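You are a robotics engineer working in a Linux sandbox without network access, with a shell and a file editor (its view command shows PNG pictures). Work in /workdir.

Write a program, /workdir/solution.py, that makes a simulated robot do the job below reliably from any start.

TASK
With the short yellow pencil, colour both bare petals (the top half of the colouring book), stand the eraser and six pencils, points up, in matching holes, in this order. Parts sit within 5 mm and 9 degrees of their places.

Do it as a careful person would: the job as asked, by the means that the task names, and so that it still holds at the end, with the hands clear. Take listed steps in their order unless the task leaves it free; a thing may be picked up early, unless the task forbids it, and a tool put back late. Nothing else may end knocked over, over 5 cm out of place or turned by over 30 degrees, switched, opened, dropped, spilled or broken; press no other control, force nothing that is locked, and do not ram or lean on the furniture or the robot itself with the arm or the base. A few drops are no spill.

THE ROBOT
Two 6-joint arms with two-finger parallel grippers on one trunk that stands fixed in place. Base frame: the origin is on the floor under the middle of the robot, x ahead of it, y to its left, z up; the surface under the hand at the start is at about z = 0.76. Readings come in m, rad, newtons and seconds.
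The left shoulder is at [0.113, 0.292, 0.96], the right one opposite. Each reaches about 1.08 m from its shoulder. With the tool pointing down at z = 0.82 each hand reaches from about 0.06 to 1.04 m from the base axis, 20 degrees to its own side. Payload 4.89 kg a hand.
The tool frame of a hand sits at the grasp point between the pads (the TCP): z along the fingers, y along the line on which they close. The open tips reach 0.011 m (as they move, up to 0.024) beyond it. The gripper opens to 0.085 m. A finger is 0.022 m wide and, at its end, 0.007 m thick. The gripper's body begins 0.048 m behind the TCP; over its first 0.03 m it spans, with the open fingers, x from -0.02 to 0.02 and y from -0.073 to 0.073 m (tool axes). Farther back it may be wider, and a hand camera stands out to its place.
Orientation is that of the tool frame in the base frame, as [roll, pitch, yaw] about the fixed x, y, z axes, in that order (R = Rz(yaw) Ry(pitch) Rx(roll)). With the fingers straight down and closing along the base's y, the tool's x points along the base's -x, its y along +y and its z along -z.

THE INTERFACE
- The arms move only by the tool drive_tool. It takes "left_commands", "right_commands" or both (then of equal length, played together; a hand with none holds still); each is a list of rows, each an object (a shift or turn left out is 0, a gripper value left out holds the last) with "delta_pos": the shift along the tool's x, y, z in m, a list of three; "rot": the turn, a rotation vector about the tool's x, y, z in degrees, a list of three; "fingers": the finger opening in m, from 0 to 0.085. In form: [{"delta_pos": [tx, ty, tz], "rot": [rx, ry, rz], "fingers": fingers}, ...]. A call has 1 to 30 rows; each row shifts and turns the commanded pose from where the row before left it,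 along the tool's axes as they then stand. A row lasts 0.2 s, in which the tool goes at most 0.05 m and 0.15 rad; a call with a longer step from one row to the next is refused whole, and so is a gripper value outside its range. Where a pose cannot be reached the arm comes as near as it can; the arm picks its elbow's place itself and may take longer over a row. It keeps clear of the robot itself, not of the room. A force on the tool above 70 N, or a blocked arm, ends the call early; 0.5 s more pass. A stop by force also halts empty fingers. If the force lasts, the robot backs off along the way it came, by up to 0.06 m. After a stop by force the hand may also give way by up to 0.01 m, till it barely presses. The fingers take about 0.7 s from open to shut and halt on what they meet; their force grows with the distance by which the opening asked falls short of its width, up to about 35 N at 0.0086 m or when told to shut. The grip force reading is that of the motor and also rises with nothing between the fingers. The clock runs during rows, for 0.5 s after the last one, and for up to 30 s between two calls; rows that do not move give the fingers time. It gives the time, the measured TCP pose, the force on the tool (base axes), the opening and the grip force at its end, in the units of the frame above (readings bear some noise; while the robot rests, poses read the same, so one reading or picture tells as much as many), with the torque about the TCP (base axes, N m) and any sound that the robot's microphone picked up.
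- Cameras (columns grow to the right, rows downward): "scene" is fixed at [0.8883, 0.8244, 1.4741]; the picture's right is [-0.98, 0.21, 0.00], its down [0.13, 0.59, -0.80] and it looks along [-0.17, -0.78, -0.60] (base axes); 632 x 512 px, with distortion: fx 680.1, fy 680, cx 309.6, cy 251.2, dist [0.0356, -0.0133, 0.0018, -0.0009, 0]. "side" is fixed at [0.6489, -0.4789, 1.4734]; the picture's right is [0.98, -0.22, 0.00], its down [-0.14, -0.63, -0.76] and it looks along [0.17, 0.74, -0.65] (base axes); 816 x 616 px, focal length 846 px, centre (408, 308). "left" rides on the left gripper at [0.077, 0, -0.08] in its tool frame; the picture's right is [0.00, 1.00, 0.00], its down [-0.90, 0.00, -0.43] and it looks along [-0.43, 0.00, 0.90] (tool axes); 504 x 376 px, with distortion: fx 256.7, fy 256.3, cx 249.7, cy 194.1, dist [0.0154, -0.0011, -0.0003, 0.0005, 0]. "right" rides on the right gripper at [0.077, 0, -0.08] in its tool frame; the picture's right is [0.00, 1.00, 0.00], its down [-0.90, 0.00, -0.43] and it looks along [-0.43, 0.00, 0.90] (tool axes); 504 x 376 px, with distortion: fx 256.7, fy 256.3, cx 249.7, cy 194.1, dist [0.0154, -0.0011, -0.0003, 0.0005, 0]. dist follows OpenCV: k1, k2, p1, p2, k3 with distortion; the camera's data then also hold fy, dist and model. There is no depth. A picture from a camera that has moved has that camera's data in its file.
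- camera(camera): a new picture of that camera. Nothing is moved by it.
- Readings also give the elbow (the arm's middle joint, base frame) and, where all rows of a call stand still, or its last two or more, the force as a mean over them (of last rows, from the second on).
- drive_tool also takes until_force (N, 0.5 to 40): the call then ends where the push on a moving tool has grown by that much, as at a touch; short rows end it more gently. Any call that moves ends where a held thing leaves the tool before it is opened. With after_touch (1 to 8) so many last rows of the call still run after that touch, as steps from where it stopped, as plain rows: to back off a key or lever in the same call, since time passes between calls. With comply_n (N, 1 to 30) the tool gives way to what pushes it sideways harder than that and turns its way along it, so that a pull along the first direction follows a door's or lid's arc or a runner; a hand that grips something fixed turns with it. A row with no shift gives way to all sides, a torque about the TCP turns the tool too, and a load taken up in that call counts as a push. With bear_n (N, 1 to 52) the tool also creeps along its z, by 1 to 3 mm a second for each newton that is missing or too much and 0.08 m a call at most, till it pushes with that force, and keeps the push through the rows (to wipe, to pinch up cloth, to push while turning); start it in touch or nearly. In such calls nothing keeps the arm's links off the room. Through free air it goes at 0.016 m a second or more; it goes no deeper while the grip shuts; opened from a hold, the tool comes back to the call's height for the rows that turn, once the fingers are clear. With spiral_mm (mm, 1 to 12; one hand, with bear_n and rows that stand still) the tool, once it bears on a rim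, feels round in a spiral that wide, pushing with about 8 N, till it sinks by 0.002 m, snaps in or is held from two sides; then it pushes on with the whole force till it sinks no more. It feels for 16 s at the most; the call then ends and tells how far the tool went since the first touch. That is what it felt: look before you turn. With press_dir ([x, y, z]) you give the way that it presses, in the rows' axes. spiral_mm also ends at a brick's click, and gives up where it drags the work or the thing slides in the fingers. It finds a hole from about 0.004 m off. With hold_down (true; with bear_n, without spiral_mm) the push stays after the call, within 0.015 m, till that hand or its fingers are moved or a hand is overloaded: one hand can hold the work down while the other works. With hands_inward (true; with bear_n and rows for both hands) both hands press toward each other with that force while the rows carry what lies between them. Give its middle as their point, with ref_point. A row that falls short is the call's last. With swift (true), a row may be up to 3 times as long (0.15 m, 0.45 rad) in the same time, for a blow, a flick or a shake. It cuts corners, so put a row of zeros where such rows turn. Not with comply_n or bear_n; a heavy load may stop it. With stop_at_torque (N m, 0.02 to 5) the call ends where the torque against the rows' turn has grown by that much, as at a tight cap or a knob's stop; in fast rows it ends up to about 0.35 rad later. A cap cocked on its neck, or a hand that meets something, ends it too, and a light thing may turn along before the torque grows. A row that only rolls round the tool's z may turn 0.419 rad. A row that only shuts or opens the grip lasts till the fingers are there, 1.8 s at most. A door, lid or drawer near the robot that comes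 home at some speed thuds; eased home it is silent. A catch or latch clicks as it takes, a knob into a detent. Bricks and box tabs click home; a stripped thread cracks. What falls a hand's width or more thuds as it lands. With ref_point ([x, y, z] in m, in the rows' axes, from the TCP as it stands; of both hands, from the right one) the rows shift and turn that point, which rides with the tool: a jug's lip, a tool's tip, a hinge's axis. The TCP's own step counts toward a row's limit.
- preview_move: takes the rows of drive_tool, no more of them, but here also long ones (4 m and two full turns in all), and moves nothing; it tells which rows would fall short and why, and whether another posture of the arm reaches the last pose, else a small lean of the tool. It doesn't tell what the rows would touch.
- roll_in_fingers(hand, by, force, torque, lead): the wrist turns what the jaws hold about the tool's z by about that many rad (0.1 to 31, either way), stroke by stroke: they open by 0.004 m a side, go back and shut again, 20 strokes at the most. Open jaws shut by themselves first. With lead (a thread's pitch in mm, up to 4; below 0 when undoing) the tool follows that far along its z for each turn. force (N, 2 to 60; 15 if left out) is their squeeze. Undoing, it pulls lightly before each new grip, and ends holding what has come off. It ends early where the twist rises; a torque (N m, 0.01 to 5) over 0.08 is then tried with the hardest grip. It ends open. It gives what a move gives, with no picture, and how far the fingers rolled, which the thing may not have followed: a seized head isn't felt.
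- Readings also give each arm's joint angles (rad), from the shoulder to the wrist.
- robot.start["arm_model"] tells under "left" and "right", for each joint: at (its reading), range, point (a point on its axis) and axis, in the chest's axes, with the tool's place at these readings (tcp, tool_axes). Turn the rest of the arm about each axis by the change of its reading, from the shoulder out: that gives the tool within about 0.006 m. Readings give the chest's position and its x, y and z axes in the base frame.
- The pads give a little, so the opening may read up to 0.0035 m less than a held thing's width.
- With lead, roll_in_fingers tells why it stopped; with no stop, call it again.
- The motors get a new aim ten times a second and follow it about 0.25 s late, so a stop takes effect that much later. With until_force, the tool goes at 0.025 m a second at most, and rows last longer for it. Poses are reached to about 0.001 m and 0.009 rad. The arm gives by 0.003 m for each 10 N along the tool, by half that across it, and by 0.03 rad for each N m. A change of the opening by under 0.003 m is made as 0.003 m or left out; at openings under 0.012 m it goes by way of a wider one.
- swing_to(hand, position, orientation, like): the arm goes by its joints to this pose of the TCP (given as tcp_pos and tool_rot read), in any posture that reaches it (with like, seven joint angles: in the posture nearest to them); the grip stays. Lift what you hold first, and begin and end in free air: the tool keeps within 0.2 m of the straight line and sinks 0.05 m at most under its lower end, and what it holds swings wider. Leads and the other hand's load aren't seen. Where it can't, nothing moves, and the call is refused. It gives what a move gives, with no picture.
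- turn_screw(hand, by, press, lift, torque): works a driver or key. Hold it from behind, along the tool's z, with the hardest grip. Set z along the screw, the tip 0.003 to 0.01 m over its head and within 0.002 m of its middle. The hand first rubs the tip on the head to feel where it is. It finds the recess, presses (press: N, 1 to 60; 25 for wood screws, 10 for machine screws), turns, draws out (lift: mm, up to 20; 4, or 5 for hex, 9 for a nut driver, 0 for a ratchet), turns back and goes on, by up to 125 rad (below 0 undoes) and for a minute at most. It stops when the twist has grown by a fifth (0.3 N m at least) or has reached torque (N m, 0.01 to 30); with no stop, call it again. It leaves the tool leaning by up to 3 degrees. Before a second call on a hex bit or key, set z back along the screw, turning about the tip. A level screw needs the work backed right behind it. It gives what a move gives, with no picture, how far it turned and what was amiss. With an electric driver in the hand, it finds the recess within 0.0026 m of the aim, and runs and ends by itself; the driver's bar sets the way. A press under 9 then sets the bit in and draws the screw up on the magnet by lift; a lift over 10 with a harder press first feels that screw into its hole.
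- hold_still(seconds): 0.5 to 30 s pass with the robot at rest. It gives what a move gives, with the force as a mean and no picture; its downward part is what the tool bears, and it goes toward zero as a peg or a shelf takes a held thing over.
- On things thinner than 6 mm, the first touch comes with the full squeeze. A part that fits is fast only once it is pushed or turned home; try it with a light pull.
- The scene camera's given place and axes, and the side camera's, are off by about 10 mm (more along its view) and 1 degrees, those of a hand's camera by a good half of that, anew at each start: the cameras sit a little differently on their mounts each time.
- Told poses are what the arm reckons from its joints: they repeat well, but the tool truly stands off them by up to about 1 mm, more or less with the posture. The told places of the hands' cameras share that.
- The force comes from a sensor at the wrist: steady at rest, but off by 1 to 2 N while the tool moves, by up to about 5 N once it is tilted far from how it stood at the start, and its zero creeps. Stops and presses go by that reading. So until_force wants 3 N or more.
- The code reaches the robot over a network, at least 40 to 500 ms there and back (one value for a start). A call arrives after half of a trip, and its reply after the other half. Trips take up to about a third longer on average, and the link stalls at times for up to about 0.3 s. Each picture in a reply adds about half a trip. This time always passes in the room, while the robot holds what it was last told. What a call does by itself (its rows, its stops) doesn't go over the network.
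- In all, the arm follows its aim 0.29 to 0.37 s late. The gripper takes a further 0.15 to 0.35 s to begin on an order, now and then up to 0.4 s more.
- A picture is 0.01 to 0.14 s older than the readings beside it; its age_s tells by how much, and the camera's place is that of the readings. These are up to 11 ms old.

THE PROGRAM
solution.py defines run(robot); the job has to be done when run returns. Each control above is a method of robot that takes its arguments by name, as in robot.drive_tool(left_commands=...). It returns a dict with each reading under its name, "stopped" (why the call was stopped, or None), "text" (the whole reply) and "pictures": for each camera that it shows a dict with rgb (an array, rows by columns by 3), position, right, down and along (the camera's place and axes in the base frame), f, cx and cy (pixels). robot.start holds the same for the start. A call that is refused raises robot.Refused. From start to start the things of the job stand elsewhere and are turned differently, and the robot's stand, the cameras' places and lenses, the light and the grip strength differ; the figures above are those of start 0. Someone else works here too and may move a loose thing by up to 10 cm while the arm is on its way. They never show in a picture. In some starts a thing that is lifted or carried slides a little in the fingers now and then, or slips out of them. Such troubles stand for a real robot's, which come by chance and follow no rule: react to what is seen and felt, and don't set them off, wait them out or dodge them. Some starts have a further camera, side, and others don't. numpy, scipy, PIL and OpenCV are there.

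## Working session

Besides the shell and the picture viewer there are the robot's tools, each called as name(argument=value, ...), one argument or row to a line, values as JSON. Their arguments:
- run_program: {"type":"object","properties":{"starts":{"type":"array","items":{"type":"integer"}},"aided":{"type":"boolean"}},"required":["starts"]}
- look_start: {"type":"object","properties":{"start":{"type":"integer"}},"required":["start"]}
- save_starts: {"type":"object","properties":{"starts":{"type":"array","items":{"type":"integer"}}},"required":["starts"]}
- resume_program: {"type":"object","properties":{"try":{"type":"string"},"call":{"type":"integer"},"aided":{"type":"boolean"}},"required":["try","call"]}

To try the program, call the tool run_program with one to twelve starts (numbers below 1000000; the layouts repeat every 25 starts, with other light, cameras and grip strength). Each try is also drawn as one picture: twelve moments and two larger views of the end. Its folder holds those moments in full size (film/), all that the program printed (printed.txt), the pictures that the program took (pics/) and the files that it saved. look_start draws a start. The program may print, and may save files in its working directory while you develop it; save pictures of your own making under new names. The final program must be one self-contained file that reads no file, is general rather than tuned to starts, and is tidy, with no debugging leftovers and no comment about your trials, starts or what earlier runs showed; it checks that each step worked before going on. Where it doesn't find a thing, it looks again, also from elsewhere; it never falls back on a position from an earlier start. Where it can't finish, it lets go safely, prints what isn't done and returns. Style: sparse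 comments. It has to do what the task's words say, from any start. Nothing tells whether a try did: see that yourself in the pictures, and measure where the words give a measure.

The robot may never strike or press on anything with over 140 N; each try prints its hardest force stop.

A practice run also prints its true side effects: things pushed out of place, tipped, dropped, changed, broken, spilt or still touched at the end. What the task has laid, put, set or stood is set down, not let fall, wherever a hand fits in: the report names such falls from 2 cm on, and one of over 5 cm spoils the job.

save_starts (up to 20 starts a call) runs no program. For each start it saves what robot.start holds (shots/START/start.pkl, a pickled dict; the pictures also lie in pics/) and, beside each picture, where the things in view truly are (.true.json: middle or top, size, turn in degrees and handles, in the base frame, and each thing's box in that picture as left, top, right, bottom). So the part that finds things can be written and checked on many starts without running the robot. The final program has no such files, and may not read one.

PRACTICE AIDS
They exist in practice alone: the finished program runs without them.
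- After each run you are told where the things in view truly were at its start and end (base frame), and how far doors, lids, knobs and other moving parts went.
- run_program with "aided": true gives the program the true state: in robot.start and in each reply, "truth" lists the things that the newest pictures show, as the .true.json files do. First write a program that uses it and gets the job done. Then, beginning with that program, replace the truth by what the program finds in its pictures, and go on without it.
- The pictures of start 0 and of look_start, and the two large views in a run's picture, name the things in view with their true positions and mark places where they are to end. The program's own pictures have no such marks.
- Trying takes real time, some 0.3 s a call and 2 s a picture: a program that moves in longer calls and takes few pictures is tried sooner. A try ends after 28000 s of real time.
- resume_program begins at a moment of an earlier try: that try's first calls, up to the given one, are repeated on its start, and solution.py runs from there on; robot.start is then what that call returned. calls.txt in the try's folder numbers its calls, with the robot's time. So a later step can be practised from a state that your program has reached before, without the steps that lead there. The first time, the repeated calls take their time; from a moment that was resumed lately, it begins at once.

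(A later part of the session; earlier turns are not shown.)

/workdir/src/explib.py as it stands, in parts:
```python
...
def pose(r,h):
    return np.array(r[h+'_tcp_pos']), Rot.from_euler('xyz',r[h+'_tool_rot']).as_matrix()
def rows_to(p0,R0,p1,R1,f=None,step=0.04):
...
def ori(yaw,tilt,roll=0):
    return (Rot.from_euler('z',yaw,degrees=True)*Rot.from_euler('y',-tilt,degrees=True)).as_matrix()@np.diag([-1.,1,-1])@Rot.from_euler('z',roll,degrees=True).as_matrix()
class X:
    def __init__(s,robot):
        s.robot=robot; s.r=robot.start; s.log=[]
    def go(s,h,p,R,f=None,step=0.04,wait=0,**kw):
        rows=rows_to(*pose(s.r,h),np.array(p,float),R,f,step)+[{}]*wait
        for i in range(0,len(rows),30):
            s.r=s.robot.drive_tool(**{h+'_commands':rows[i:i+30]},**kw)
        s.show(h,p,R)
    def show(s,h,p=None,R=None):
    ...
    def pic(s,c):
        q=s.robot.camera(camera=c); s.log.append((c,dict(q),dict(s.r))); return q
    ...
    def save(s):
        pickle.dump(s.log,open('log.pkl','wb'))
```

```bash
cd /workdir; cut -c1-190 runs/005_start0/printed.txt; python3 -c "
import pickle,cv2,numpy as np
L=pickle.load(open('runs/005_start0/log.pkl','rb'))
ims=[cv2.resize(q['pictures'][c]['rgb'][:,:,::-1],None,fx=2,fy=2,interpolation=cv2.INTER_CUBIC) for c,q,r in L if c in('right',)]
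g=lambda a:(255*(a/255.)**0.6).astype(np.uint8)
cv2.imwrite('v/a.png',g(np.vstack([np.hstack(ims[0:2]),np.hstack(ims[3:5])])))
ims=[q['pictures'][c]['rgb'][:,:,::-1] for c,q,r in L if c in('left',)]
cv2.imwrite('v/b.png',g(np.vstack([np.hstack(ims[0:3]),np.hstack(ims[3:6])])))
"
```

```text
t2.0 left [0.6495 0.2991 0.9994] err [-0.5 -0.9 -0.6] [3.6 4.  0.6] F [0.2, 0.1, -0.4] M [-0.03, 0.04, -0.01] w 0.0195 0.1 None
t3.5 left [0.6497 0.3002 0.9994]  F [0.1, 0.2, 0.0] M [-0.03, 0.02, -0.01] w 0.0195 0.1 None
t4.9 left [0.6497 0.3002 0.9993]  F [0.3, 0.5, -0.2] M [-0.07, 0.05, -0.01] w 0.0195 0.1 None
t6.0 left [0.6497 0.3002 0.9994]  F [0.3, 0.4, -0.2] M [-0.07, 0.05, -0.01] w 0.0195 0.0 None
t7.1 left [0.6488 0.3004 0.9993]  F [0.2, 0.2, 0.1] M [-0.03, 0.04, 0.01] w 0.0195 0.1 None
t8.2 left [0.6488 0.3004 0.9992]  F [0.1, 0.0, -0.3] M [0.0, 0.01, 0.0] w 0.0195 0.1 None
t9.2 left [0.6477 0.3005 0.9994]  F [0.0, 0.3, -0.2] M [-0.04, 0.01, 0.0] w 0.0195 0.0 None
t10.3 left [0.6488 0.3003 0.9994]  F [-0.1, 0.6, -0.2] M [-0.09, -0.01, 0.0] w 0.0195 0.1 None
t11.3 left [0.6488 0.3003 0.9995]  F [0.0, 0.2, 0.0] M [-0.04, 0.0, 0.0] w 0.0195 0.0 None
t12.4 left [0.6498 0.3001 0.9995]  F [0.2, 0.2, -0.2] M [-0.03, 0.04, -0.01] w 0.0195 0.0 None
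t13.5 left [0.6498 0.3001 0.9996]  F [0.1, 0.4, -0.1] M [-0.05, 0.02, -0.01] w 0.0195 0.0 None
t14.6 left [0.6498 0.3    0.9996]  F [0.1, 0.2, -0.3] M [-0.03, 0.02, 0.0] w 0.0195 0.1 None
t15.7 left [0.6499 0.3012 0.9997]  F [0.1, 0.0, -0.4] M [0.0, 0.02, -0.01] w 0.0195 0.1 None
t16.9 left [0.6499 0.3011 0.9997]  F [0.1, 0.0, -0.3] M [-0.01, 0.02, -0.01] w 0.0195 0.1 None
t18.0 left [0.65   0.3021 0.9992]  F [0.0, -0.3, -0.2] M [0.03, 0.0, -0.01] w 0.0195 0.0 None
t19.0 left [0.65   0.3021 0.9992]  F [0.2, -0.1, -0.2] M [0.01, 0.03, -0.01] w 0.0195 0.2 None
t20.1 left [0.6501 0.3019 0.9984]  F [0.2, -0.3, 0.2] M [0.04, 0.03, -0.01] w 0.0195 0.0 None
t21.1 left [0.6501 0.302  0.9985]  F [0.3, 0.3, 0.0] M [-0.05, 0.05, -0.01] w 0.0195 0.0 None
t22.2 left [0.6502 0.3019 0.9973]  F [0.2, 0.0, -0.2] M [0.0, 0.03, 0.0] w 0.0195 0.1 None
t23.3 left [0.6496 0.2999 1.0006] err [-0.4 -0.1  0.6] [-0.6  2.  -0.4] F [0.7, 0.2, -0.6] M [-0.02, 0.11, -0.01] w 0.0195 0.0 None
t24.4 left [0.6496 0.2999 0.9994] err [-0.4 -0.1 -0.6] [-0.6  2.  -0.4] F [0.6, 0.1, -0.3] M [-0.01, 0.08, -0.01] w 0.0195 0.0 None
t28.1 right [0.6499 0.0506 1.12  ] err [-0.1  0.6  0. ] [-3.4  1.1  0.9] F [-0.2, -1.2, -0.7] M [0.18, 0.05, 0.07] w 0.0851 0.1 None
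t30.3 left [0.6505 0.3005 1.0004] err [0.5 0.5 0.4] [-1.6 -7.   0.6] F [0.2, 0.2, -0.3] M [-0.01, 0.03, -0.01] w 0.007 0.0 None
t32.9 left [0.6497 0.2994 0.9998] err [-0.3 -0.6 -0.2] [-0.6  2.  -0.6] F [0.5, 0.1, -0.2] M [-0.01, 0.07, -0.01] w 0.0851 0.0 None
t36.7 left [0.6498 0.2997 0.9998] err [-0.2 -0.3 -0.2] [5.  3.6 4.8] F [0.0, -0.2, -0.3] M [0.03, 0.02, 0.0] w 0.0851 0.0 None
t38.8 left [0.6501 0.3008 0.9998] err [ 0.1  0.8 -0.2] [ 2.  -6.6 -5.2] F [0.7, -0.2, -0.3] M [0.03, 0.11, 0.0] w 0.0198 0.1 None
t43.2 left [0.6497 0.2995 1.0001] err [-0.3 -0.5  0.1] [-1.6 -0.   3.6] F [0.4, 0.0, -0.1] M [0.0, 0.07, -0.01] w 0.0198 0.0 None
t47.0 right [ 0.5503 -0.2003  1.0992] err [ 0.3 -0.3 -0.8] [ 3.6 -5.   0.4] F [0.5, -0.2, -0.3] M [-0.01, 0.07, 0.0] w 0.0851 0.1 None
t49.9 left [0.62   0.4201 0.8007] err [0.  0.1 0.7] [-1.6 -0.   3.6] F [0.8, 0.0, -0.1] M [0.01, 0.12, 0.0] w 0.0 27.6 None
t53.1 left [0.6199 0.42   0.7843] err [-0.1  0.  24.3] [ 0.6  5.  -3.6] F [0.6, -0.2, 0.5] M [0.0, 0.1, 0.01] w 0.0 28.2 stopped in row 11 (left hand): the force on the tool changed by as mu
t54.4 left [0.6199 0.42   0.7843]  F [0.3, 0.0, 0.2] M [0.0, 0.05, 0.01] w 0.0 27.9 None
t56.2 left [0.6201 0.4199 0.7999] err [ 0.1 -0.1 -0.1] [-3.6 -4.  -3.6] F [0.4, 0.3, -0.8] M [-0.02, 0.08, -0.01] w 0.008 0.1 None
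t59.3 left [0.6201 0.4199 0.7846] err [ 0.1 -0.1 24.6] [-1.6 -2.  -3.6] F [-0.3, -0.1, 0.4] M [0.04, -0.03, 0.0] w 0.008 0.1 stopped in row 10 (left hand): the force on the tool changed by a
t60.5 left [0.6201 0.4198 0.7846]  F [-0.1, -0.1, -0.2] M [0.02, -0.01, 0.0] w 0.008 0.2 None
t62.5 left [0.6202 0.4201 0.8002] err [0.2 0.1 0.2] [ 0.4  5.  -3.6] F [0.3, 0.0, -0.4] M [0.01, 0.06, -0.01] w 0.0198 0.1 None
t65.6 left [0.6201 0.4197 0.7843] err [ 0.1 -0.3 24.3] [ 0.4  5.  -3.6] F [0.3, 0.2, 1.1] M [-0.03, 0.03, 0.0] w 0.0198 0.0 stopped in row 10 (left hand): the force on the tool changed by as
t66.9 left [0.6201 0.4197 0.7844]  F [0.1, 0.0, 0.4] M [0.0, 0.04, 0.0] w 0.0198 0.1 None
t68.7 left [0.6198 0.4209 0.7999] err [-0.2  0.9 -0.1] [ 5.6 -6.  -3.6] F [-0.1, 0.2, -0.6] M [-0.02, -0.02, 0.0] w 0.04 0.0 None
t71.9 left [0.6196 0.4198 0.7828] err [-0.4 -0.2 22.8] [-1.6 -2.   5.6] F [0.1, 0.1, 1.0] M [0.0, 0.05, 0.01] w 0.04 0.8 stopped in row 11 (left hand): the force on the tool changed by as mu
t73.2 left [0.6196 0.4198 0.7828]  F [0.6, 0.0, 0.3] M [0.0, 0.11, 0.01] w 0.04 0.0 None
t75.0 left [0.6197 0.4196 0.7998] err [-0.3 -0.4 -0.2] [-1.6 -2.  -3.6] F [0.1, -0.4, -0.6] M [0.06, 0.01, -0.01] w 0.0602 0.1 None
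t78.6 left [0.6199 0.4196 0.7793] err [-0.1 -0.4 19.3] [-1.6 -2.  -3.6] F [0.3, 0.1, 0.6] M [-0.02, 0.02, 0.0] w 0.0602 0.0 stopped in row 13 (left hand): the force on the tool changed by as
t79.8 left [0.6199 0.4196 0.7794]  F [0.0, 0.0, 0.3] M [0.0, 0.02, 0.01] w 0.0602 0.0 None
t81.7 left [0.6198 0.42   0.8   ] err [-0.2  0.   0. ] [-0.6  5.   3.6] F [0.3, 0.3, -0.7] M [-0.03, 0.04, -0.01] w 0.0848 0.1 None
t86.2 left [0.6202 0.4204 0.7711] err [ 0.2  0.4 11.1] [-0.6  4.   3.6] F [0.3, -0.3, 0.3] M [0.04, 0.03, 0.01] w 0.0851 0.3 stopped in row 17 (left hand): the force on the tool changed by a
t87.5 left [0.6201 0.4204 0.7712]  F [0.4, -0.4, 0.4] M [0.05, 0.06, 0.01] w 0.0848 0.1 None
t89.8 left [0.6193 0.4198 0.8198] err [-0.7 -0.2 -0.2] [ 1.6 -5.  -0.6] F [-0.1, 0.0, -0.7] M [0.01, -0.01, -0.02] w 0.0198 0.1 None
t92.5 left [0.6208 0.4197 0.8102] err [ 0.8 -0.3  0.2] [-0.3  1.6 -3.3] F [-0.3, -1.6, 0.3] M [0.15, -0.03, -0.17] w 0.0198 0.0 None
t97.1 left [0.6195 0.4203 0.7853] err [-0.5  0.3 25.3] [-0.3  1.6 -3.3] F [-0.2, -1.4, 1.1] M [0.13, -0.04, -0.15] w 0.0198 0.0 stopped in row 16 (left hand): the force on the tool changed b
t99.8 left [0.6199 0.4189 0.8501] err [-0.1 -1.1  0.1] [ 0.4 -0.4  5.2] F [-0.5, -1.9, -0.6] M [0.19, 0.03, -0.22] w 0.0198 0.0 None
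```

View /workdir/v/a.png

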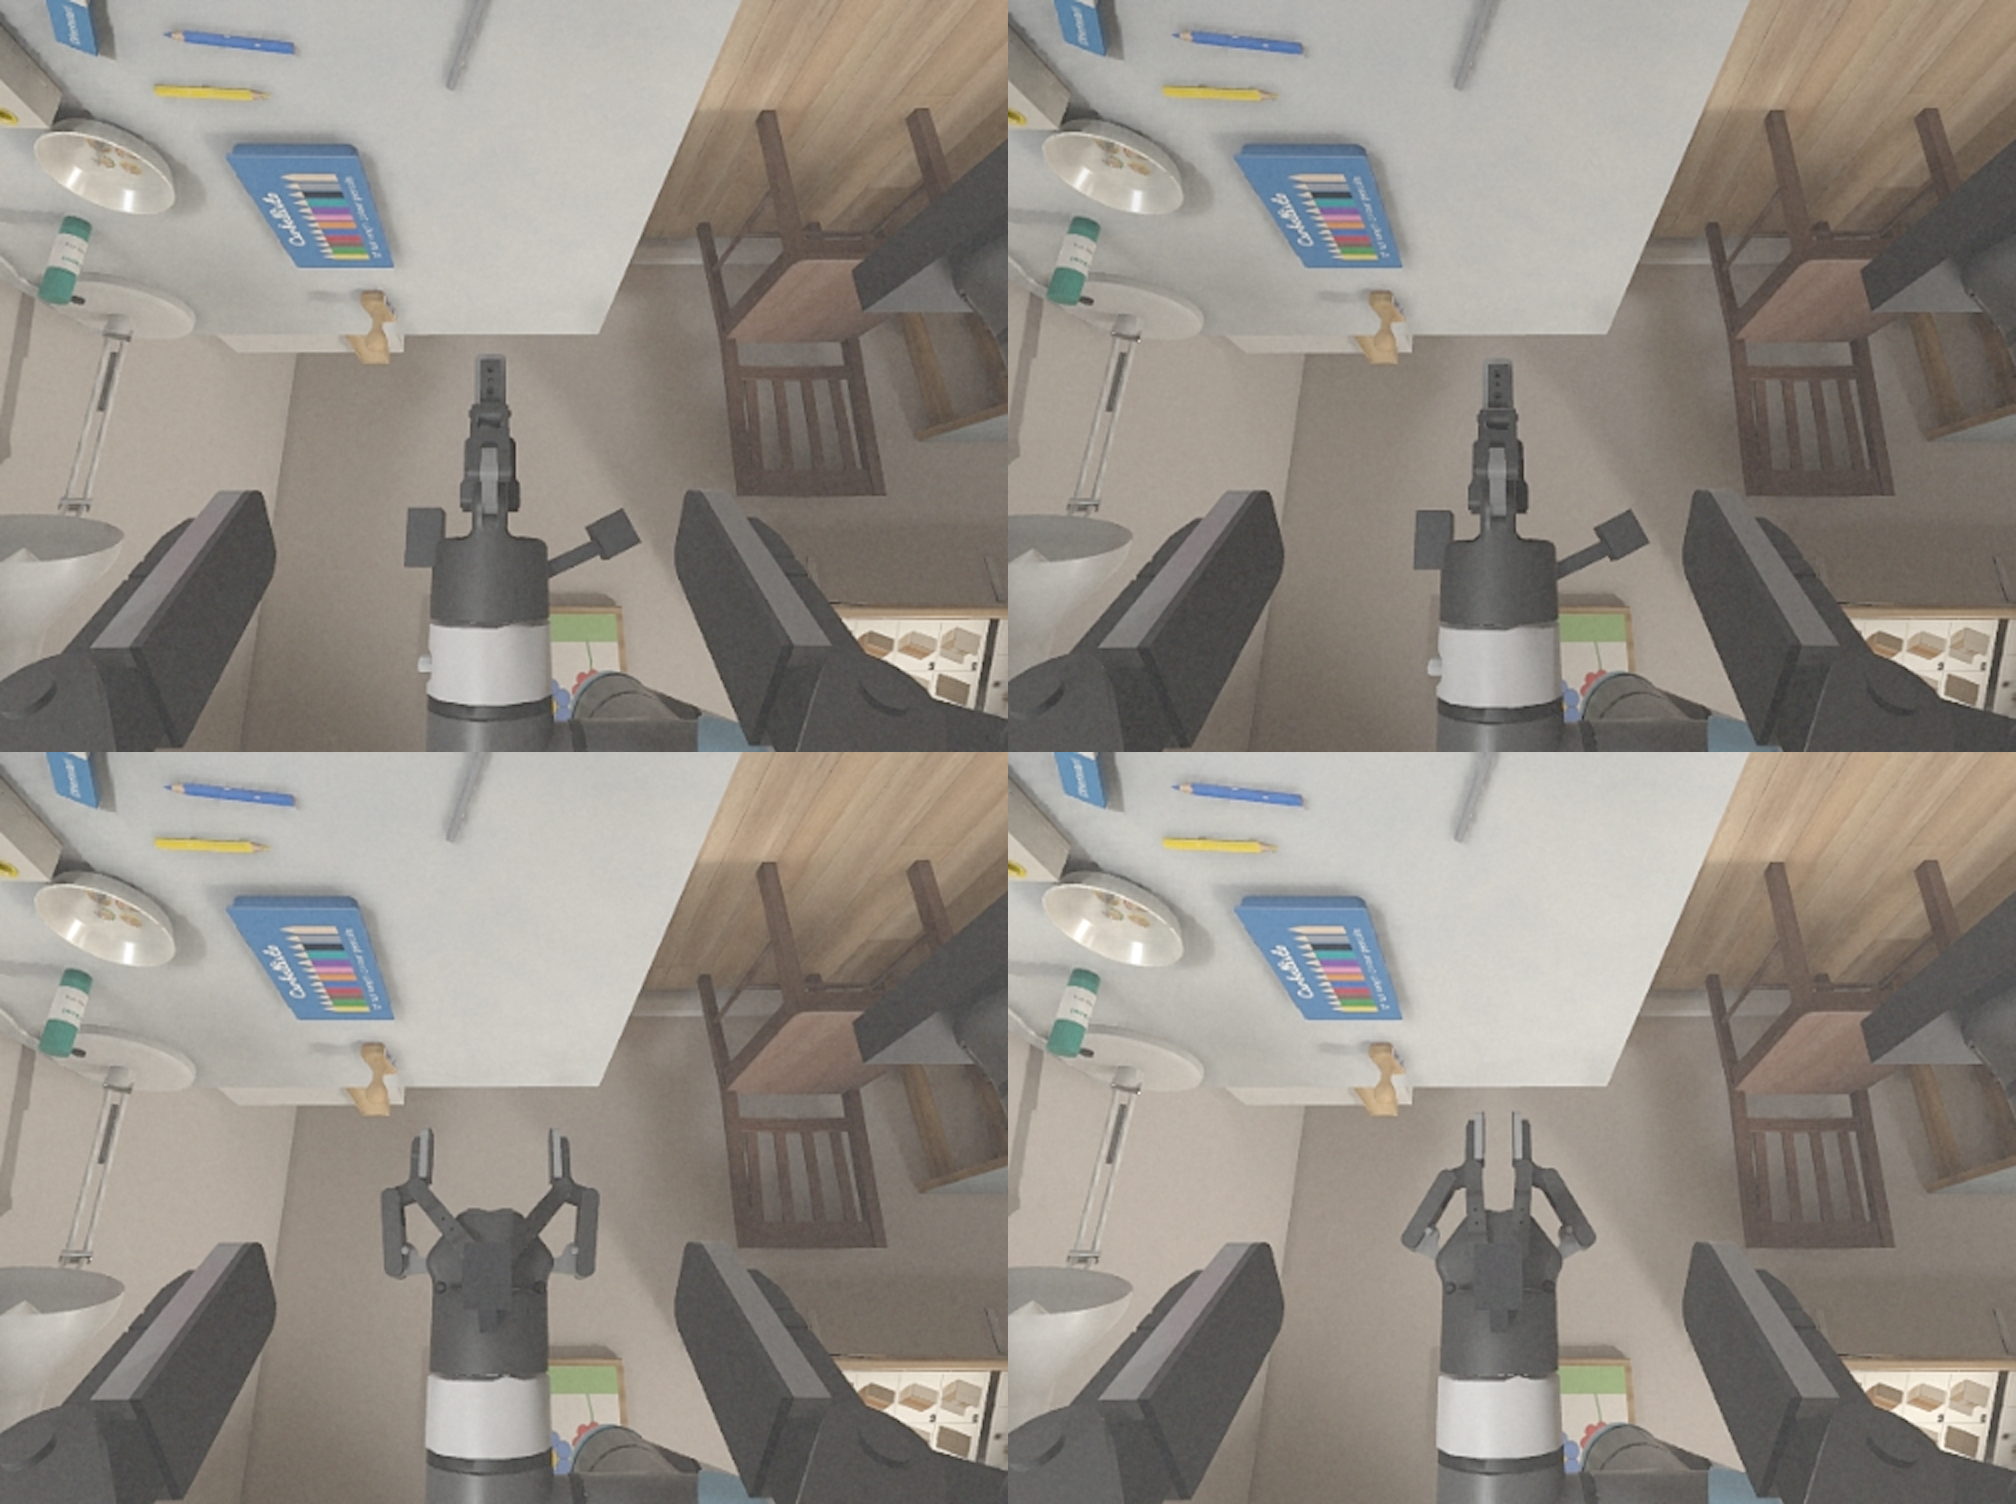

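View /workdir/v/b.png

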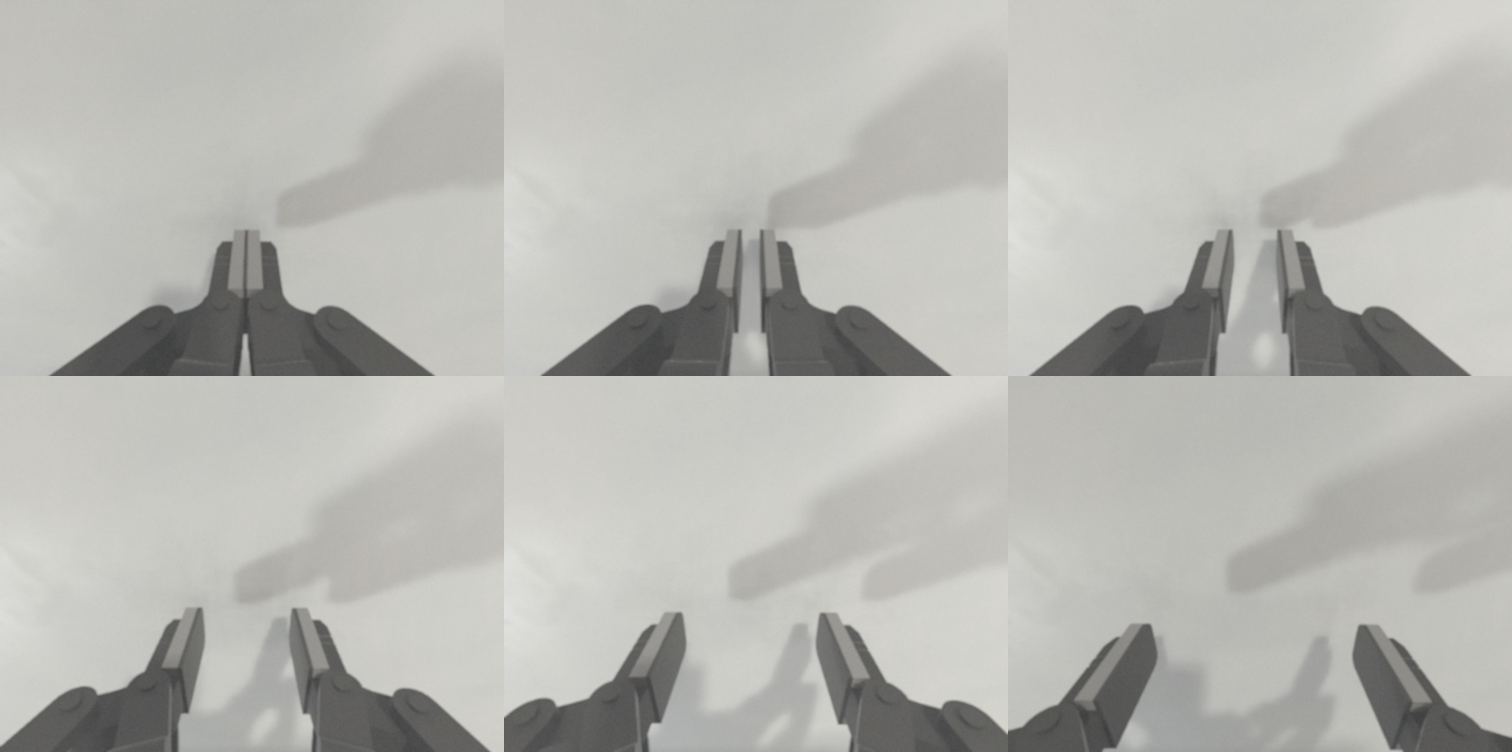

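```bash
cd /workdir; python3 - <<'EOF'
s=open('src/explib.py').read()
s=s.replace("s.robot=robot; s.r=robot.start; s.log=[]","s.robot=robot; s.r=robot.start; s.log=[]; s.cmd={h:pose(s.r,h) for h in ('left','right')}")
s=s.replace("""        rows=rows_to(*pose(s.r,h),np.array(p,float),R,f,step)+[{}]*wait
        for i in range(0,len(rows),30):
            s.r=s.robot.drive_tool(**{h+'_commands':rows[i:i+30]},**kw)
""","""        p=np.array(p,float); p0=s.cmd[h][0]
        rows=rows_to(*s.cmd[h],p,R,f,step)+[{}]*wait
        for i in range(0,len(rows),30):
            s.r=s.robot.drive_tool(**{h+'_commands':rows[i:i+30]},**kw)
            if s.r['stopped']: break
        if s.r['stopped']:
            d=(p-p0)/max(1e-9,np.linalg.norm(p-p0)); s.cmd[h]=(p0+d*((pose(s.r,h)[0]-p0)@d),R)
        else: s.cmd[h]=(p,R)
""")
open('src/explib.py','w').write(s)
EOF
cat > src/e3.py <<'EOF'
def run(robot):
    x=X(robot); rng=np.random.default_rng(0)
    c=np.array([0.65,0.3,0.95])
    for tilt in (0,45):
        print('tilt',tilt)
        for sc in (0.05,0.004,0.001):
            print('scale',sc)
            for i in range(7):
                x.go('left',c+rng.uniform(-sc,sc,3),ori(0,tilt))
        print('with rot')
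        for i in range(8):
            x.go('left',c+rng.uniform(-.01,.01,3),Rot.from_rotvec(rng.uniform(-.08,.08,3)).as_matrix()@ori(0,tilt))
        x.go('left',c,ori(0,tilt))
        print('z steps')
        for i in range(10):
            x.go('left',c-[0,0,0.0003*i],ori(0,tilt))
        print('z steps with x travel')
        for i in range(10):
            x.go('left',c-[0.004*(i%2),0,0.0003*i],ori(0,tilt))
    print(x.r['text'])
EOF
cat src/explib.py src/e3.py > solution.py
```

```text
(no output)
```

run_program(
  starts=[1],
)

```text
start 1: the program ran to its end; ended at 104 s after 100 calls; force stops 0; side effects: none; picture: runs/006_start1/film.png
truly, at the start (base frame, m): short yellow pencil middle [0.612, -0.134, 0.763], turned 122.0 degrees; top half of the colouring book middle [0.796, -0.231, 0.764], turned to -0.0 degrees (shut 0.0, open 178.0); white eraser middle [0.609, 0.13, 0.766], turned 142.0 degrees; short red pencil middle [0.718, 0.032, 0.763], turned -16.0 degrees; short green pencil middle [0.844, -0.029, 0.763], turned -120.0 degrees; short blue pencil middle [0.784, 0.04, 0.763], turned -89.0 degrees; short grey pencil middle [0.604, -0.003, 0.763], turned 100.0 degrees; worn orange pencil middle [0.78, -0.083, 0.765], turned -58.0 degrees; pencil tin lid middle [0.723, 0.19, 0.778], turned to -0.0 degrees (shut 0.0, open 112.0); rubber stamp middle [0.71, 0.39, 0.798], turned -82.0 degrees; blue pencil tin middle [0.725, 0.19, 0.768], turned -90.0 degrees; pearl hair pin middle [0.693, -0.452, 0.763], turned -20.0 degrees; pearl hair pin middle [0.782, -0.361, 0.763], turned -90.0 degrees; sharpener switch middle [0.742, -0.572, 0.87], slid to 0.0 (shut 0.0, open 0.016); white fabric blossom middle [0.792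, -0.431, 0.769], turned -90.0 degrees; red fabric rose middle [0.832, -0.389, 0.783], turned -90.0 degrees
truly, at the end (base frame, m): short yellow pencil middle [0.612, -0.134, 0.763], turned 122.0 degrees; top half of the colouring book middle [0.796, -0.231, 0.764], turned to -0.0 degrees (shut 0.0, open 178.0); white eraser middle [0.609, 0.13, 0.766], turned 142.0 degrees; short red pencil middle [0.718, 0.032, 0.763], turned -16.0 degrees; short green pencil middle [0.844, -0.029, 0.763], turned -120.0 degrees; short blue pencil middle [0.784, 0.04, 0.763], turned -89.0 degrees; short grey pencil middle [0.604, -0.003, 0.763], turned 100.0 degrees; worn orange pencil middle [0.78, -0.083, 0.765], turned -58.0 degrees; rubber stamp middle [0.71, 0.39, 0.798], turned -82.0 degrees; pencil tin lid middle [0.723, 0.19, 0.778], turned to -0.0 degrees (shut 0.0, open 112.0); blue pencil tin middle [0.725, 0.19, 0.768], turned -90.0 degrees; pearl hair pin middle [0.693, -0.452, 0.763], turned -20.0 degrees; pearl hair pin middle [0.782, -0.361, 0.763], turned -90.0 degrees; pencil shaving middle [0.885, 0.134, 0.767], turned 50.0 degrees; pencil shaving middle [0.876, 0.115, 0.767], turned 120.0 degrees; sharpener switch middle [0.742, -0.572, 0.87], slid to 0.0 (shut 0.0, open 0.016)
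truly, parts that move: top half of the colouring book turns from 0 (shut) to 178 (open) degrees: -0 at the start, -0 to -0 on the way, -0 at the end; pencil tin lid turns from 0 (shut) to 112 (open) degrees: -0 at the start, -0 to -0 on the way, -0 at the end; sharpener switch slides from 0 (shut) to 16 (open) mm: 0 at the start, 0 to 0 on the way, 0 at the end
2996 0.9479] err [ 0.  -0.4  0. ] [-2.5 -1.6  4.1] F [0.2, 0.0, -2.4] M [0.03, -0.22, -0.03] w 0.0851 0.0 None
t93.0 left [0.65   0.2996 0.9481] err [ 0.  -0.4  0.5] [-2.5 -1.6  4.1] F [0.1, 0.0, -2.5] M [0.02, -0.23, -0.04] w 0.0851 0.0 None
t94.0 left [0.65   0.2996 0.948 ] err [ 0.  -0.4  0.7] [-2.5 -1.6  4.1] F [0.3, 0.0, -2.3] M [0.03, -0.2, -0.03] w 0.0851 0.0 None
z steps with x travel
t94.9 left [0.6498 0.2996 0.95  ] err [-0.2 -0.4  0. ] [-2.5 -1.6  4.1] F [0.4, -0.2, -3.0] M [0.02, -0.27, 0.0] w 0.0851 0.0 None
t95.9 left [0.646  0.2998 0.9501] err [ 0.  -0.2  0.4] [-2.5 -3.6  4. ] F [0.0, -0.5, -3.3] M [0.1, -0.32, 0.02] w 0.0851 0.0 None
t96.8 left [0.65   0.2988 0.9493] err [ 0.  -1.2 -0.1] [-2.5 -1.6  5.1] F [0.0, -0.5, -2.7] M [0.05, -0.26, 0.02] w 0.0851 0.1 None
t97.8 left [0.6464 0.2999 0.9492] err [ 0.4 -0.1  0.1] [-2.5 -3.6  4. ] F [0.6, 0.1, -2.5] M [0.01, -0.17, -0.05] w 0.0851 0.1 None
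t98.8 left [0.6503 0.2996 0.9491] err [ 0.3 -0.4  0.3] [-2.5 -1.6  5.1] F [0.1, 0.2, -2.8] M [-0.03, -0.27, -0.04] w 0.0851 0.0 None
t99.7 left [0.6462 0.299  0.9489] err [ 0.2 -1.   0.4] [-2.5 -3.6  4. ] F [0.3, -0.2, -3.1] M [0.05, -0.3, 0.02] w 0.0851 0.0 None
t100.7 left [0.6503 0.2995 0.9483] err [ 0.3 -0.5  0.1] [-2.5 -1.6  4.1] F [-0.1, -0.8, -2.7] M [0.06, -0.31, 0.04] w 0.0851 0.1 None
t101.6 left [0.646  0.2998 0.9485] err [ 0.  -0.2  0.6] [-2.5 -3.6  5. ] F [0.6, -0.4, -3.0] M [0.05, -0.26, 0.02] w 0.0851 0.0 None
t102.6 left [0.6506 0.2997 0.9473] err [ 0.6 -0.3 -0.3] [-2.5 -1.6  5.1] F [0.2, 0.0, -2.5] M [0.02, -0.23, 0.01] w 0.0851 0.0 None
t103.6 left [0.6464 0.2991 0.9476] err [ 0.4 -0.9  0.3] [-2.5 -1.6  5.1] F [-0.1, 0.5, -2.7] M [-0.04, -0.28, -0.06] w 0.0851 0.0 None
time: 103.6
left_tcp_pos: [0.6464, 0.2991, 0.9476]
left_tool_rot: [-3.138, 0.787, -3.134]
left_contact_force: [-0.1, 0.5, -2.7]
left_moment: [-0.04, -0.28, -0.06]
left_width: 0.0851
left_grasp_force: 0.0
left_joint angles: [-0.031, 0.278, 0.0, 2.257, 3.321, 1.552, -0.017]
left_elbow: [0.176, 0.4172, 1.369]
right_tcp_pos: [0.5845, -0.3116, 1.0375]
right_tool_rot: [-3.141, -0.002, 3.14]
right_contact_force: [-0.5, -0.3, -0.2]
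right_moment: [0.05, -0.06, 0.0]
right_width: 0.0851
right_grasp_force: 0.0
right_joint angles: [-0.049, 0.096, 0.0, 1.742, 1.836, 1.571, -0.047]
right_elbow: [0.1011, -0.4149, 1.3829]
left joints allow a turn about the tool's z of: [2.967, -2.967]
chest position: [0.0, -0.0001, 0.9601]
chest axes: [[1.0, 0.0, 0.0], [0.0, 1.0, 0.0], [0.0, 0.0, 1.0]]
```

```bash
cd /workdir; cut -d F -f1 runs/006_start1/printed.txt
```

```text
tilt 0
scale 0.05
t1.8 left [0.6641 0.2771 0.9043] err [0.4 0.1 0.2] [ 0.4 -0.  -0.4] 
t3.4 left [0.6017 0.3312 0.9909] err [ 0.  -0.1 -0.4] [-1.6 -2.  -0.4] 
t4.5 left [0.6612 0.3225 0.9543] err [ 0.5 -0.4 -0.1] [ 1.6  1.  -0.4] 
t5.7 left [0.694  0.3313 0.8997] err [ 0.5 -0.3 -0.6] [ 0.4  1.  -0.4] 
t7.0 left [0.6856 0.2534 0.9729] err [-0.1  0.  -0.1] [ 1.6 -2.  -0.4] 
t8.4 left [0.6173 0.3361 0.9539] err [-0.3 -0.2 -0.2] [-1.6 -2.  -0.4] 
t9.6 left [0.63   0.2921 0.9026] err [ 0.  -0.2 -0.2] [ 1.6 -0.  -0.4] 
scale 0.004
t10.7 left [0.6469 0.3012 0.9505] err [-0.1 -0.2 -0.7] [ 0.4 -0.  -0.4] 
t11.7 left [0.6508 0.2996 0.9536] err [-0.1  0.5 -0.4] [ 0.4 -0.  -0.4] 
t12.6 left [0.6539 0.3016 0.9509] err [ 0.1  0.1 -0.3] [ 0.4 -0.  -0.4] 
t13.6 left [0.6517 0.2993 0.9468] err [ 0.2  0.2 -0.3] [ 0.4 -0.  -0.4] 
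t14.5 left [0.6515 0.2992 0.948 ] err [-0.3 -1.  -0.5] [ 0.4 -0.  -0.4] 
t15.5 left [0.6499 0.3029 0.9529] err [ 0.  -0.2 -0.6] [ 0.4 -0.  -0.4] 
t16.5 left [0.6491 0.3003 0.9484] err [ 0.2 -0.3 -0.2] [ 0.4 -0.  -0.4] 
scale 0.001
t17.4 left [0.6503 0.2998 0.9494] err [ 0.1  0.1 -0.4] [ 0.4 -0.  -0.4] 
t18.4 left [0.6507 0.299  0.9494] err [-0.1 -0.5 -0.8] [ 0.4 -0.  -0.4] 
t19.3 left [0.6491 0.3005 0.9505] err [-0.1 -0.2 -0.1] [ 0.4 -0.  -0.4] 
t20.3 left [0.6499 0.3008 0.9487] err [ 0.4  0.  -0.4] [ 0.4 -0.  -0.4] 
t21.3 left [0.6501 0.2998 0.9499] err [ 0.4  0.5 -0. ] [ 0.4 -0.  -0.4] 
t22.2 left [0.6501 0.2996 0.9486] err [-0.5  0.1 -0.5] [ 0.4 -0.  -0.4] 
t23.2 left [0.6501 0.2996 0.9486] err [ 0.3  0.2 -0.6] [ 0.4 -0.  -0.4] 
with rot
t24.1 left [0.6513 0.2962 0.9527] err [-0.3  0.2 -0.7] [ 1.2 -4.2  5.6] 
t25.1 left [0.6424 0.3026 0.9585] err [ 0.3  0.  -0. ] [-3.  -0.7  2.2] 
t26.2 left [0.6485 0.3026 0.9597] err [-0.   0.2 -0.2] [-0.  -1.1  1.6] 
t27.1 left [0.6499 0.3009 0.956 ] err [-0.   0.3  0.3] [ 0.5 -2.7 -2. ] 
t28.3 left [0.6591 0.2923 0.9538] err [ 0.5  0.  -0.8] [-4.8  2.   2. ] 
t29.5 left [0.6573 0.3093 0.9585] err [ 0.  -0.3 -0.6] [ 0.5 -2.3 -0.8] 
t30.6 left [0.6564 0.2998 0.9443] err [-0.   0.2 -0.3] [1.5 1.3 5.1] 
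t31.8 left [0.6508 0.2986 0.9586] err [ 0.  -0.3 -0. ] [-1.4  1.2 -2.3] 
t32.7 left [0.65   0.2995 0.9503] err [ 0.  -0.5  0.3] [-0.6 -0.   1.6] 
z steps
t33.7 left [0.6499 0.2997 0.9502] err [-0.1 -0.3  0.2] [-0.6 -0.   1.6] 
t34.6 left [0.65   0.2998 0.9493] err [ 0.  -0.2 -0.4] [-0.6 -0.   1.6] 
t35.6 left [0.6499 0.2998 0.9493] err [-0.1 -0.2 -0.1] [-0.6 -0.   1.6] 
t36.6 left [0.6499 0.2999 0.9493] err [-0.1 -0.1  0.2] [-0.6 -0.   1.6] 
t37.5 left [0.65   0.2998 0.9483] err [ 0.  -0.2 -0.5] [-0.6 -0.   1.6] 
t38.5 left [0.6499 0.2998 0.9483] err [-0.1 -0.2 -0.2] [-0.6 -0.   1.6] 
t39.4 left [0.6499 0.2998 0.9483] err [-0.1 -0.2  0.1] [-0.6 -0.   1.6] 
t40.4 left [0.6501 0.2997 0.9473] err [ 0.1 -0.3 -0.6] [-0.6 -0.   1.6] 
t41.4 left [0.6501 0.2997 0.9473] err [ 0.1 -0.3 -0.3] [-0.6 -0.   1.6] 
t42.3 left [0.65   0.2997 0.9473] err [ 0.  -0.3  0. ] [-0.6 -0.   1.6] 
z steps with x travel
t43.3 left [0.6501 0.2999 0.9493] err [ 0.1 -0.1 -0.7] [-0.6 -0.   1.6] 
t44.2 left [0.6459 0.2993 0.9493] err [-0.1 -0.7 -0.4] [-0.6 -0.   1.6] 
t45.2 left [0.6504 0.3    0.9495] err [0.4 0.  0.1] [-0.6 -0.   1.6] 
t46.1 left [0.6462 0.2993 0.9482] err [ 0.2 -0.7 -0.9] [-0.6 -0.   1.6] 
t47.1 left [0.6502 0.3    0.9485] err [ 0.2  0.  -0.3] [-0.6 -0.   1.6] 
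t48.0 left [0.646  0.2998 0.9485] err [ 0.  -0.2  0. ] [-0.6 -0.   1.6] 
t49.0 left [0.6499 0.2992 0.9475] err [-0.1 -0.8 -0.7] [-0.6 -0.   1.6] 
t50.0 left [0.6462 0.2999 0.9474] err [ 0.2 -0.1 -0.5] [-0.6 -0.   1.6] 
t50.9 left [0.6499 0.2992 0.9479] err [-0.1 -0.8  0.3] [-0.6 -0.   1.6] 
t51.9 left [0.6462 0.3001 0.9465] err [ 0.2  0.1 -0.8] [-0.6 -0.   1.6] 
tilt 45
scale 0.05
t54.0 left [0.6025 0.3219 0.9013] err [-0.3 -0.  -0.3] [-2.5 -3.6 -1. ] 
t55.4 left [0.6756 0.3008 0.9923] err [-0.2 -0.5 -0.6] [-2.5 -1.6  1.1] 
t56.7 left [0.6063 0.3338 0.9068] err [-0.3 -0.3  0.1] [-2.5 -5.6  1. ] 
t58.1 left [0.6341 0.2926 0.9966] err [-0.3 -0.4 -0. ] [-1.1 -1.6  0.5] 
t59.2 left [0.6564 0.276  0.9245] err [0.2 0.1 0.3] [-1.1 -3.6  2.5] 
t60.4 left [0.6887 0.2721 0.9123] err [-0.1 -0.5 -0.2] [-2.5 -1.6 -0.9] 
t61.7 left [0.6287 0.3083 0.9549] err [-0.1 -0.3 -0.5] [-2.5 -3.6 -1. ] 
scale 0.004
t62.7 left [0.6525 0.3004 0.9479] err [ 0.  -0.1 -0.4] [-2.5 -1.6  1.1] 
t63.6 left [0.6493 0.3024 0.9509] err [-0.  -0.1 -0.1] [-2.5 -3.6  1. ] 
t64.6 left [0.6532 0.2982 0.9499] err [-0.5 -0.8 -0.5] [-2.5 -3.6  1. ] 
t65.5 left [0.6505 0.3024 0.9467] err [-0.3 -0.4 -0.5] [-2.5 -3.6  1. ] 
t66.5 left [0.6491 0.3027 0.9467] err [-0.2 -0.6  0.4] [-2.5 -3.6  1. ] 
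t67.5 left [0.6524 0.2986 0.9533] err [-0.2 -0.7  0.7] [-2.5 -3.6  1. ] 
t68.4 left [0.6461 0.2986 0.9462] err [ 0.  -0.3 -0.4] [-2.5 -3.6  1. ] 
scale 0.001
t69.4 left [0.6504 0.2991 0.9509] err [ 0.1 -0.4  0.5] [-2.5 -3.6  1. ] 
t70.3 left [0.6503 0.2991 0.9508] err [-0.6 -0.2  0.1] [-2.5 -3.6  1. ] 
t71.3 left [0.6491 0.2996 0.9496] err [-0.  -0.2 -0.3] [-2.5 -3.6  1. ] 
t72.2 left [0.6497 0.3002 0.9506] err [-0.3 -0.8  0. ] [-2.5 -3.6  1. ] 
t73.2 left [0.6496 0.299  0.9507] err [-0.  -0.5 -0. ] [-2.5 -3.6  1. ] 
t74.2 left [0.6506 0.2995 0.9496] err [-0.2 -0.5 -0.1] [-2.5 -3.6  1. ] 
t75.1 left [0.6506 0.2995 0.9496] err [-0.4 -0.1  0.2] [-2.5 -3.6  1. ] 
with rot
t76.1 left [0.6578 0.3057 0.9539] err [ 0.2 -0.5  0.5] [ 1.9 -2.9 -0. ] 
t77.0 left [0.6575 0.2943 0.9429] err [ 0.3 -0.6  0.1] [0.6 1.  2.1] 
t78.0 left [0.6478 0.3077 0.9516] err [-0.1 -0.5  0.4] [-0.6 -1.7 -0. ] 
t78.9 left [0.6506 0.2911 0.9599] err [ 0.1 -0.7  0.3] [ 3.7  0.7 -1.8] 
t80.1 left [0.6597 0.3017 0.9468] err [ 0.1 -0.1  0.4] [ 2.3 -3.2  1.9] 
t81.2 left [0.6518 0.3016 0.9589] err [ 0.2 -0.4 -0.3] [ 2.1 -0.   5.4] 
t82.3 left [0.6435 0.2969 0.9415] err [-0.  -0.9  0.2] [-4.6  0.6  3.5] 
t83.5 left [0.6576 0.2991 0.9582] err [ 0.1 -0.3 -0.1] [ 2.7 -2.3  1.3] 
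t84.4 left [0.6501 0.2996 0.9498] err [ 0.1 -0.4 -0.2] [-2.5 -1.6  4.1] 
z steps
t85.4 left [0.65   0.2995 0.9497] err [ 0.  -0.5 -0.3] [-2.5 -1.6  4.1] 
t86.3 left [0.65   0.2995 0.9497] err [ 0.  -0.5  0. ] [-2.5 -1.6  4.1] 
t87.3 left [0.65   0.2995 0.9497] err [ 0.  -0.5  0.3] [-2.5 -1.6  4.1] 
t88.2 left [0.65   0.2995 0.9497] err [ 0.  -0.5  0.6] [-2.5 -1.6  4.1] 
t89.2 left [0.65   0.2996 0.9486] err [ 0.  -0.4 -0.2] [-2.5 -1.6  4.1] 
t90.2 left [0.65   0.2996 0.9486] err [ 0.  -0.4  0.1] [-2.5 -1.6  4.1] 
t91.1 left [0.65   0.2996 0.9486] err [ 0.  -0.4  0.4] [-2.5 -1.6  4.1] 
t92.1 left [0.65   0.2996 0.9479] err [ 0.  -0.4  0. ] [-2.5 -1.6  4.1] 
t93.0 left [0.65   0.2996 0.9481] err [ 0.  -0.4  0.5] [-2.5 -1.6  4.1] 
t94.0 left [0.65   0.2996 0.948 ] err [ 0.  -0.4  0.7] [-2.5 -1.6  4.1] 
z steps with x travel
t94.9 left [0.6498 0.2996 0.95  ] err [-0.2 -0.4  0. ] [-2.5 -1.6  4.1] 
t95.9 left [0.646  0.2998 0.9501] err [ 0.  -0.2  0.4] [-2.5 -3.6  4. ] 
t96.8 left [0.65   0.2988 0.9493] err [ 0.  -1.2 -0.1] [-2.5 -1.6  5.1] 
t97.8 left [0.6464 0.2999 0.9492] err [ 0.4 -0.1  0.1] [-2.5 -3.6  4. ] 
t98.8 left [0.6503 0.2996 0.9491] err [ 0.3 -0.4  0.3] [-2.5 -1.6  5.1] 
t99.7 left [0.6462 0.299  0.9489] err [ 0.2 -1.   0.4] [-2.5 -3.6  4. ] 
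t100.7 left [0.6503 0.2995 0.9483] err [ 0.3 -0.5  0.1] [-2.5 -1.6  4.1] 
t101.6 left [0.646  0.2998 0.9485] err [ 0.  -0.2  0.6] [-2.5 -3.6  5. ] 
t102.6 left [0.6506 0.2997 0.9473] err [ 0.6 -0.3 -0.3] [-2.5 -1.6  5.1] 
t103.6 left [0.6464 0.2991 0.9476] err [ 0.4 -0.9  0.3] [-2.5 -1.6  5.1] 
time: 103.6
left_tcp_pos: [0.6464, 0.2991, 0.9476]
left_tool_rot: [-3.138, 0.787, -3.134]
left_contact_force: [-0.1, 0.5, -2.7]
left_moment: [-0.04, -0.28, -0.06]
left_width: 0.0851
left_grasp_force: 0.0
left_joint angles: [-0.031, 0.278, 0.0, 2.257, 3.321, 1.552, -0.017]
left_elbow: [0.176, 0.4172, 1.369]
right_tcp_pos: [0.5845, -0.3116, 1.0375]
right_tool_rot: [-3.141, -0.002, 3.14]
right_contact_force: [-0.5, -0.3, -0.2]
right_moment: [0.05, -0.06, 0.0]
right_width: 0.0851
right_grasp_force: 0.0
right_joint angles: [-0.049, 0.096, 0.0, 1.742, 1.836, 1.571, -0.047]
right_elbow: [0.1011, -0.4149, 1.3829]
left joints allow a turn about the tool's z of: [2.967, -2.967]
chest position: [0.0, -0.0001, 0.9601]
chest axes: [[1.0, 0.0, 0.0], [0.0, 1.0, 0.0], [0.0, 0.0, 1.0]]
```

```bash
cd /workdir; cat > dev.py <<'EOF'
import numpy as np, cv2, pickle, json, glob
from scipy.spatial.transform import Rotation as Rot
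np.set_printoptions(precision=4,suppress=True,linewidth=160)
class Cam:
    def __init__(s,p,shift=(0,0,0)):
        s.C=np.array(p['position'])+shift; s.R=np.array([p['right'],p['down'],p['along']]).T
        s.K=np.array([[p['f'],0,p['cx']],[0,p.get('fy',p['f']),p['cy']],[0,0,1.]]); s.d=np.array(p.get('dist',np.zeros(5)),float); s.rgb=p.get('rgb')
    def ray(s,uv):
        n=cv2.undistortPoints(np.array(uv,float).reshape(-1,1,2),s.K,s.d).reshape(-1,2)
        d=np.c_[n,np.ones(len(n))]@s.R.T
        return (d/np.linalg.norm(d,axis=1,keepdims=True)).squeeze()
    def proj(s,P):
        q=(np.array(P,float).reshape(-1,3)-s.C)@s.R
        return cv2.projectPoints(q,np.zeros(3),np.zeros(3),s.K,s.d)[0].reshape(-1,2)
    def at(s,uv,z):
        d=s.ray(uv); return s.C+d*((z-s.C[2])/d[...,2])[...,None]
def tri(obs):
    A=np.zeros((3,3));b=np.zeros(3)
    for c,uv in obs:
        d=c.ray(uv);M=np.eye(3)-np.outer(d,d);A+=M;b+=M@c.C
    P=np.linalg.solve(A,b)
    return P,[np.round(np.linalg.norm(c.proj(P)[0]-uv),1) for c,uv in obs]
def truth(s):
    T={}
    for f in glob.glob(f'shots/{s%25}/pics/*.true.json'):
        for t in json.load(open(f))['things']: T[t['name']]=t
    return T
def shift(s):
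    return np.array([0.896,-0.031,0.764])-truth(s)['top half of the colouring book']['centre']
def shot(s,c,desk=True):
    return Cam(pickle.load(open(f'shots/{s}/start.pkl','rb'))['pictures'][c],shift(s) if desk else (0,0,0))
EOF
python3 -c "
from dev import *
print(tri([(shot(1,'scene'),(1195-632,92)),(shot(11,'scene'),(1808-1264,85)),(shot(2,'scene'),(1818-1264,45)),(shot(0,'side'),(577,22)),(shot(24,'scene'),(512,22))]))
print(shot(0,'side').at([(136,196),(125,600)],0.76), shot(0,'scene').at([(326,88),(578,510)],0.76))
L=pickle.load(open('runs/003_start0/log.pkl','rb'))
cs=[Cam(q['pictures'][c]) for c,q,r in L if c=='left']
for n,a in dict(orange=[(1500-1008,580),(347,1215-752),(1198-1008,1109-752),(489,425)],yellow=[(1669-1008,581),(622,1216-752),(1522-1008,1109-752),(727,425)],slot=[(1461-1008,580),(282,1214-752),(1120-1008,1107-752),(436,424)]).items():
    print(n,tri([(c,(np.array(u)-.5)/2) for c,u in zip(cs[1:],a)]))
for s in (0,3,4):
  for n,t in truth(s).items():
    if 'pencil' not in n: print(s,n,np.array(t['centre'])+shift(s),t.get('size'),t.get('foot_top_z'))
"
```

```text
(array([1.0421, 0.3856, 1.0982]), [np.float64(4.3), np.float64(4.9), np.float64(7.0), np.float64(3.9), np.float64(2.1)])
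[[ 0.485   0.6896  0.76  ]
 [ 0.4867 -0.0106  0.76  ]] [[ 0.5022 -0.7628  0.76  ]
 [ 0.4909  0.449   0.76  ]]
orange (array([1.0085, 0.1445, 0.8002]), [np.float64(1.3), np.float64(1.1), np.float64(3.0), np.float64(0.7)])
yellow (array([1.0105, 0.2464, 0.7987]), [np.float64(0.9), np.float64(1.1), np.float64(2.5), np.float64(1.4)])
slot (array([1.0075, 0.1214, 0.8006]), [np.float64(1.7), np.float64(1.5), np.float64(4.0), np.float64(1.4)])
0 top half of the colouring book [ 0.896 -0.031  0.764] None None
0 white eraser [0.926 0.187 0.766] [0.062, 0.023, 0.012] [0.76, 0.772]
0 rubber stamp [0.81  0.59  0.798] [0.062, 0.032, 0.077] [0.76, 0.837]
0 pearl hair pin [ 0.882 -0.161  0.763] [0.018, 0.053, 0.006] [0.76, 0.766]
0 sharpener switch [ 0.842 -0.372  0.87 ] None None
0 shavings drawer [ 0.797 -0.38   0.784] None None
3 top half of the colouring book [ 0.896 -0.031  0.764] None None
3 white eraser [0.897 0.26  0.766] [0.062, 0.023, 0.012] [0.76, 0.772]
3 rubber stamp [0.81  0.59  0.798] [0.062, 0.032, 0.077] [0.76, 0.837]
3 white dish [0.99  0.32  0.774] [0.1, 0.098, 0.029] [0.76, 0.789]
3 colouring book [ 0.894 -0.014  0.761] [0.203, 0.237, 0.002] [0.76, 0.762]
3 pearl hair pin [ 0.882 -0.161  0.763] [0.018, 0.053, 0.006] [0.76, 0.766]
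4 top half of the colouring book [ 0.896 -0.031  0.764] None None
4 white eraser [0.921 0.166 0.766] [0.062, 0.023, 0.012] [0.76, 0.772]
4 pearl hair pin [ 0.882 -0.161  0.763] [0.018, 0.053, 0.006] [0.76, 0.766]
4 sharpener switch [ 0.842 -0.372  0.87 ] None None
4 shavings drawer [ 0.797 -0.38   0.784] None None
```

```bash
cd /workdir; cat > src/e4.py <<'EOF'
def run(robot):
    x=X(robot)
    def look(h,target,dist,yaw,tilt,roll):
        R=ori(yaw,tilt,roll)
        ax=R@np.array([-0.43,0,0.9]); C=np.array(target)-ax*dist
        x.go(h,C-R@np.array([0.077,0,-0.08]),R,wait=1); x.pic(h)
    T=[0.95,0.1,0.77]
    x.go('left',[0.7,0.2,1.0],ori(0,0))
    for a in [(0.3,0,15,0),(0.26,0,25,0),(0.28,-30,25,50),(0.28,-10,35,100),(0.28,-10,35,150),(0.28,-10,35,50),(0.28,0,25,-50),(0.28,-10,35,-100),(0.28,0,25,0),(0.3,30,25,0),(0.3,-45,25,0)]:
        look('left',T,*a)
    T=[1.01,0.19,0.80]
    for a in [(0.2,0,15,0),(0.15,0,15,0),(0.17,0,35,0),(0.17,-30,25,0),(0.17,30,25,0),(0.16,0,35,80),(0.15,0,35,160),(0.15,0,25,160),(0.17,0,35,80),(0.2,0,25,0)]:
        look('left',T,*a)
    x.go('left',[0.65,0.42,1.0],ori(0,0))
    T=[0.92,-0.06,0.764]
    for a in [(0.3,0,10,0),(0.2,0,10,0),(0.25,30,25,-50),(0.25,20,30,-100),(0.22,20,30,-150),(0.15,20,30,-150),(0.25,20,30,-50),(0.25,20,25,50),(0.25,20,30,100),(0.25,20,25,0),(0.15,20,15,0),(0.25,-20,25,0),(0.25,60,25,0)]:
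        look('right',T,*a)
    x.save()
EOF
cat src/explib.py src/e4.py > solution.py
```

```text
(no output)
```

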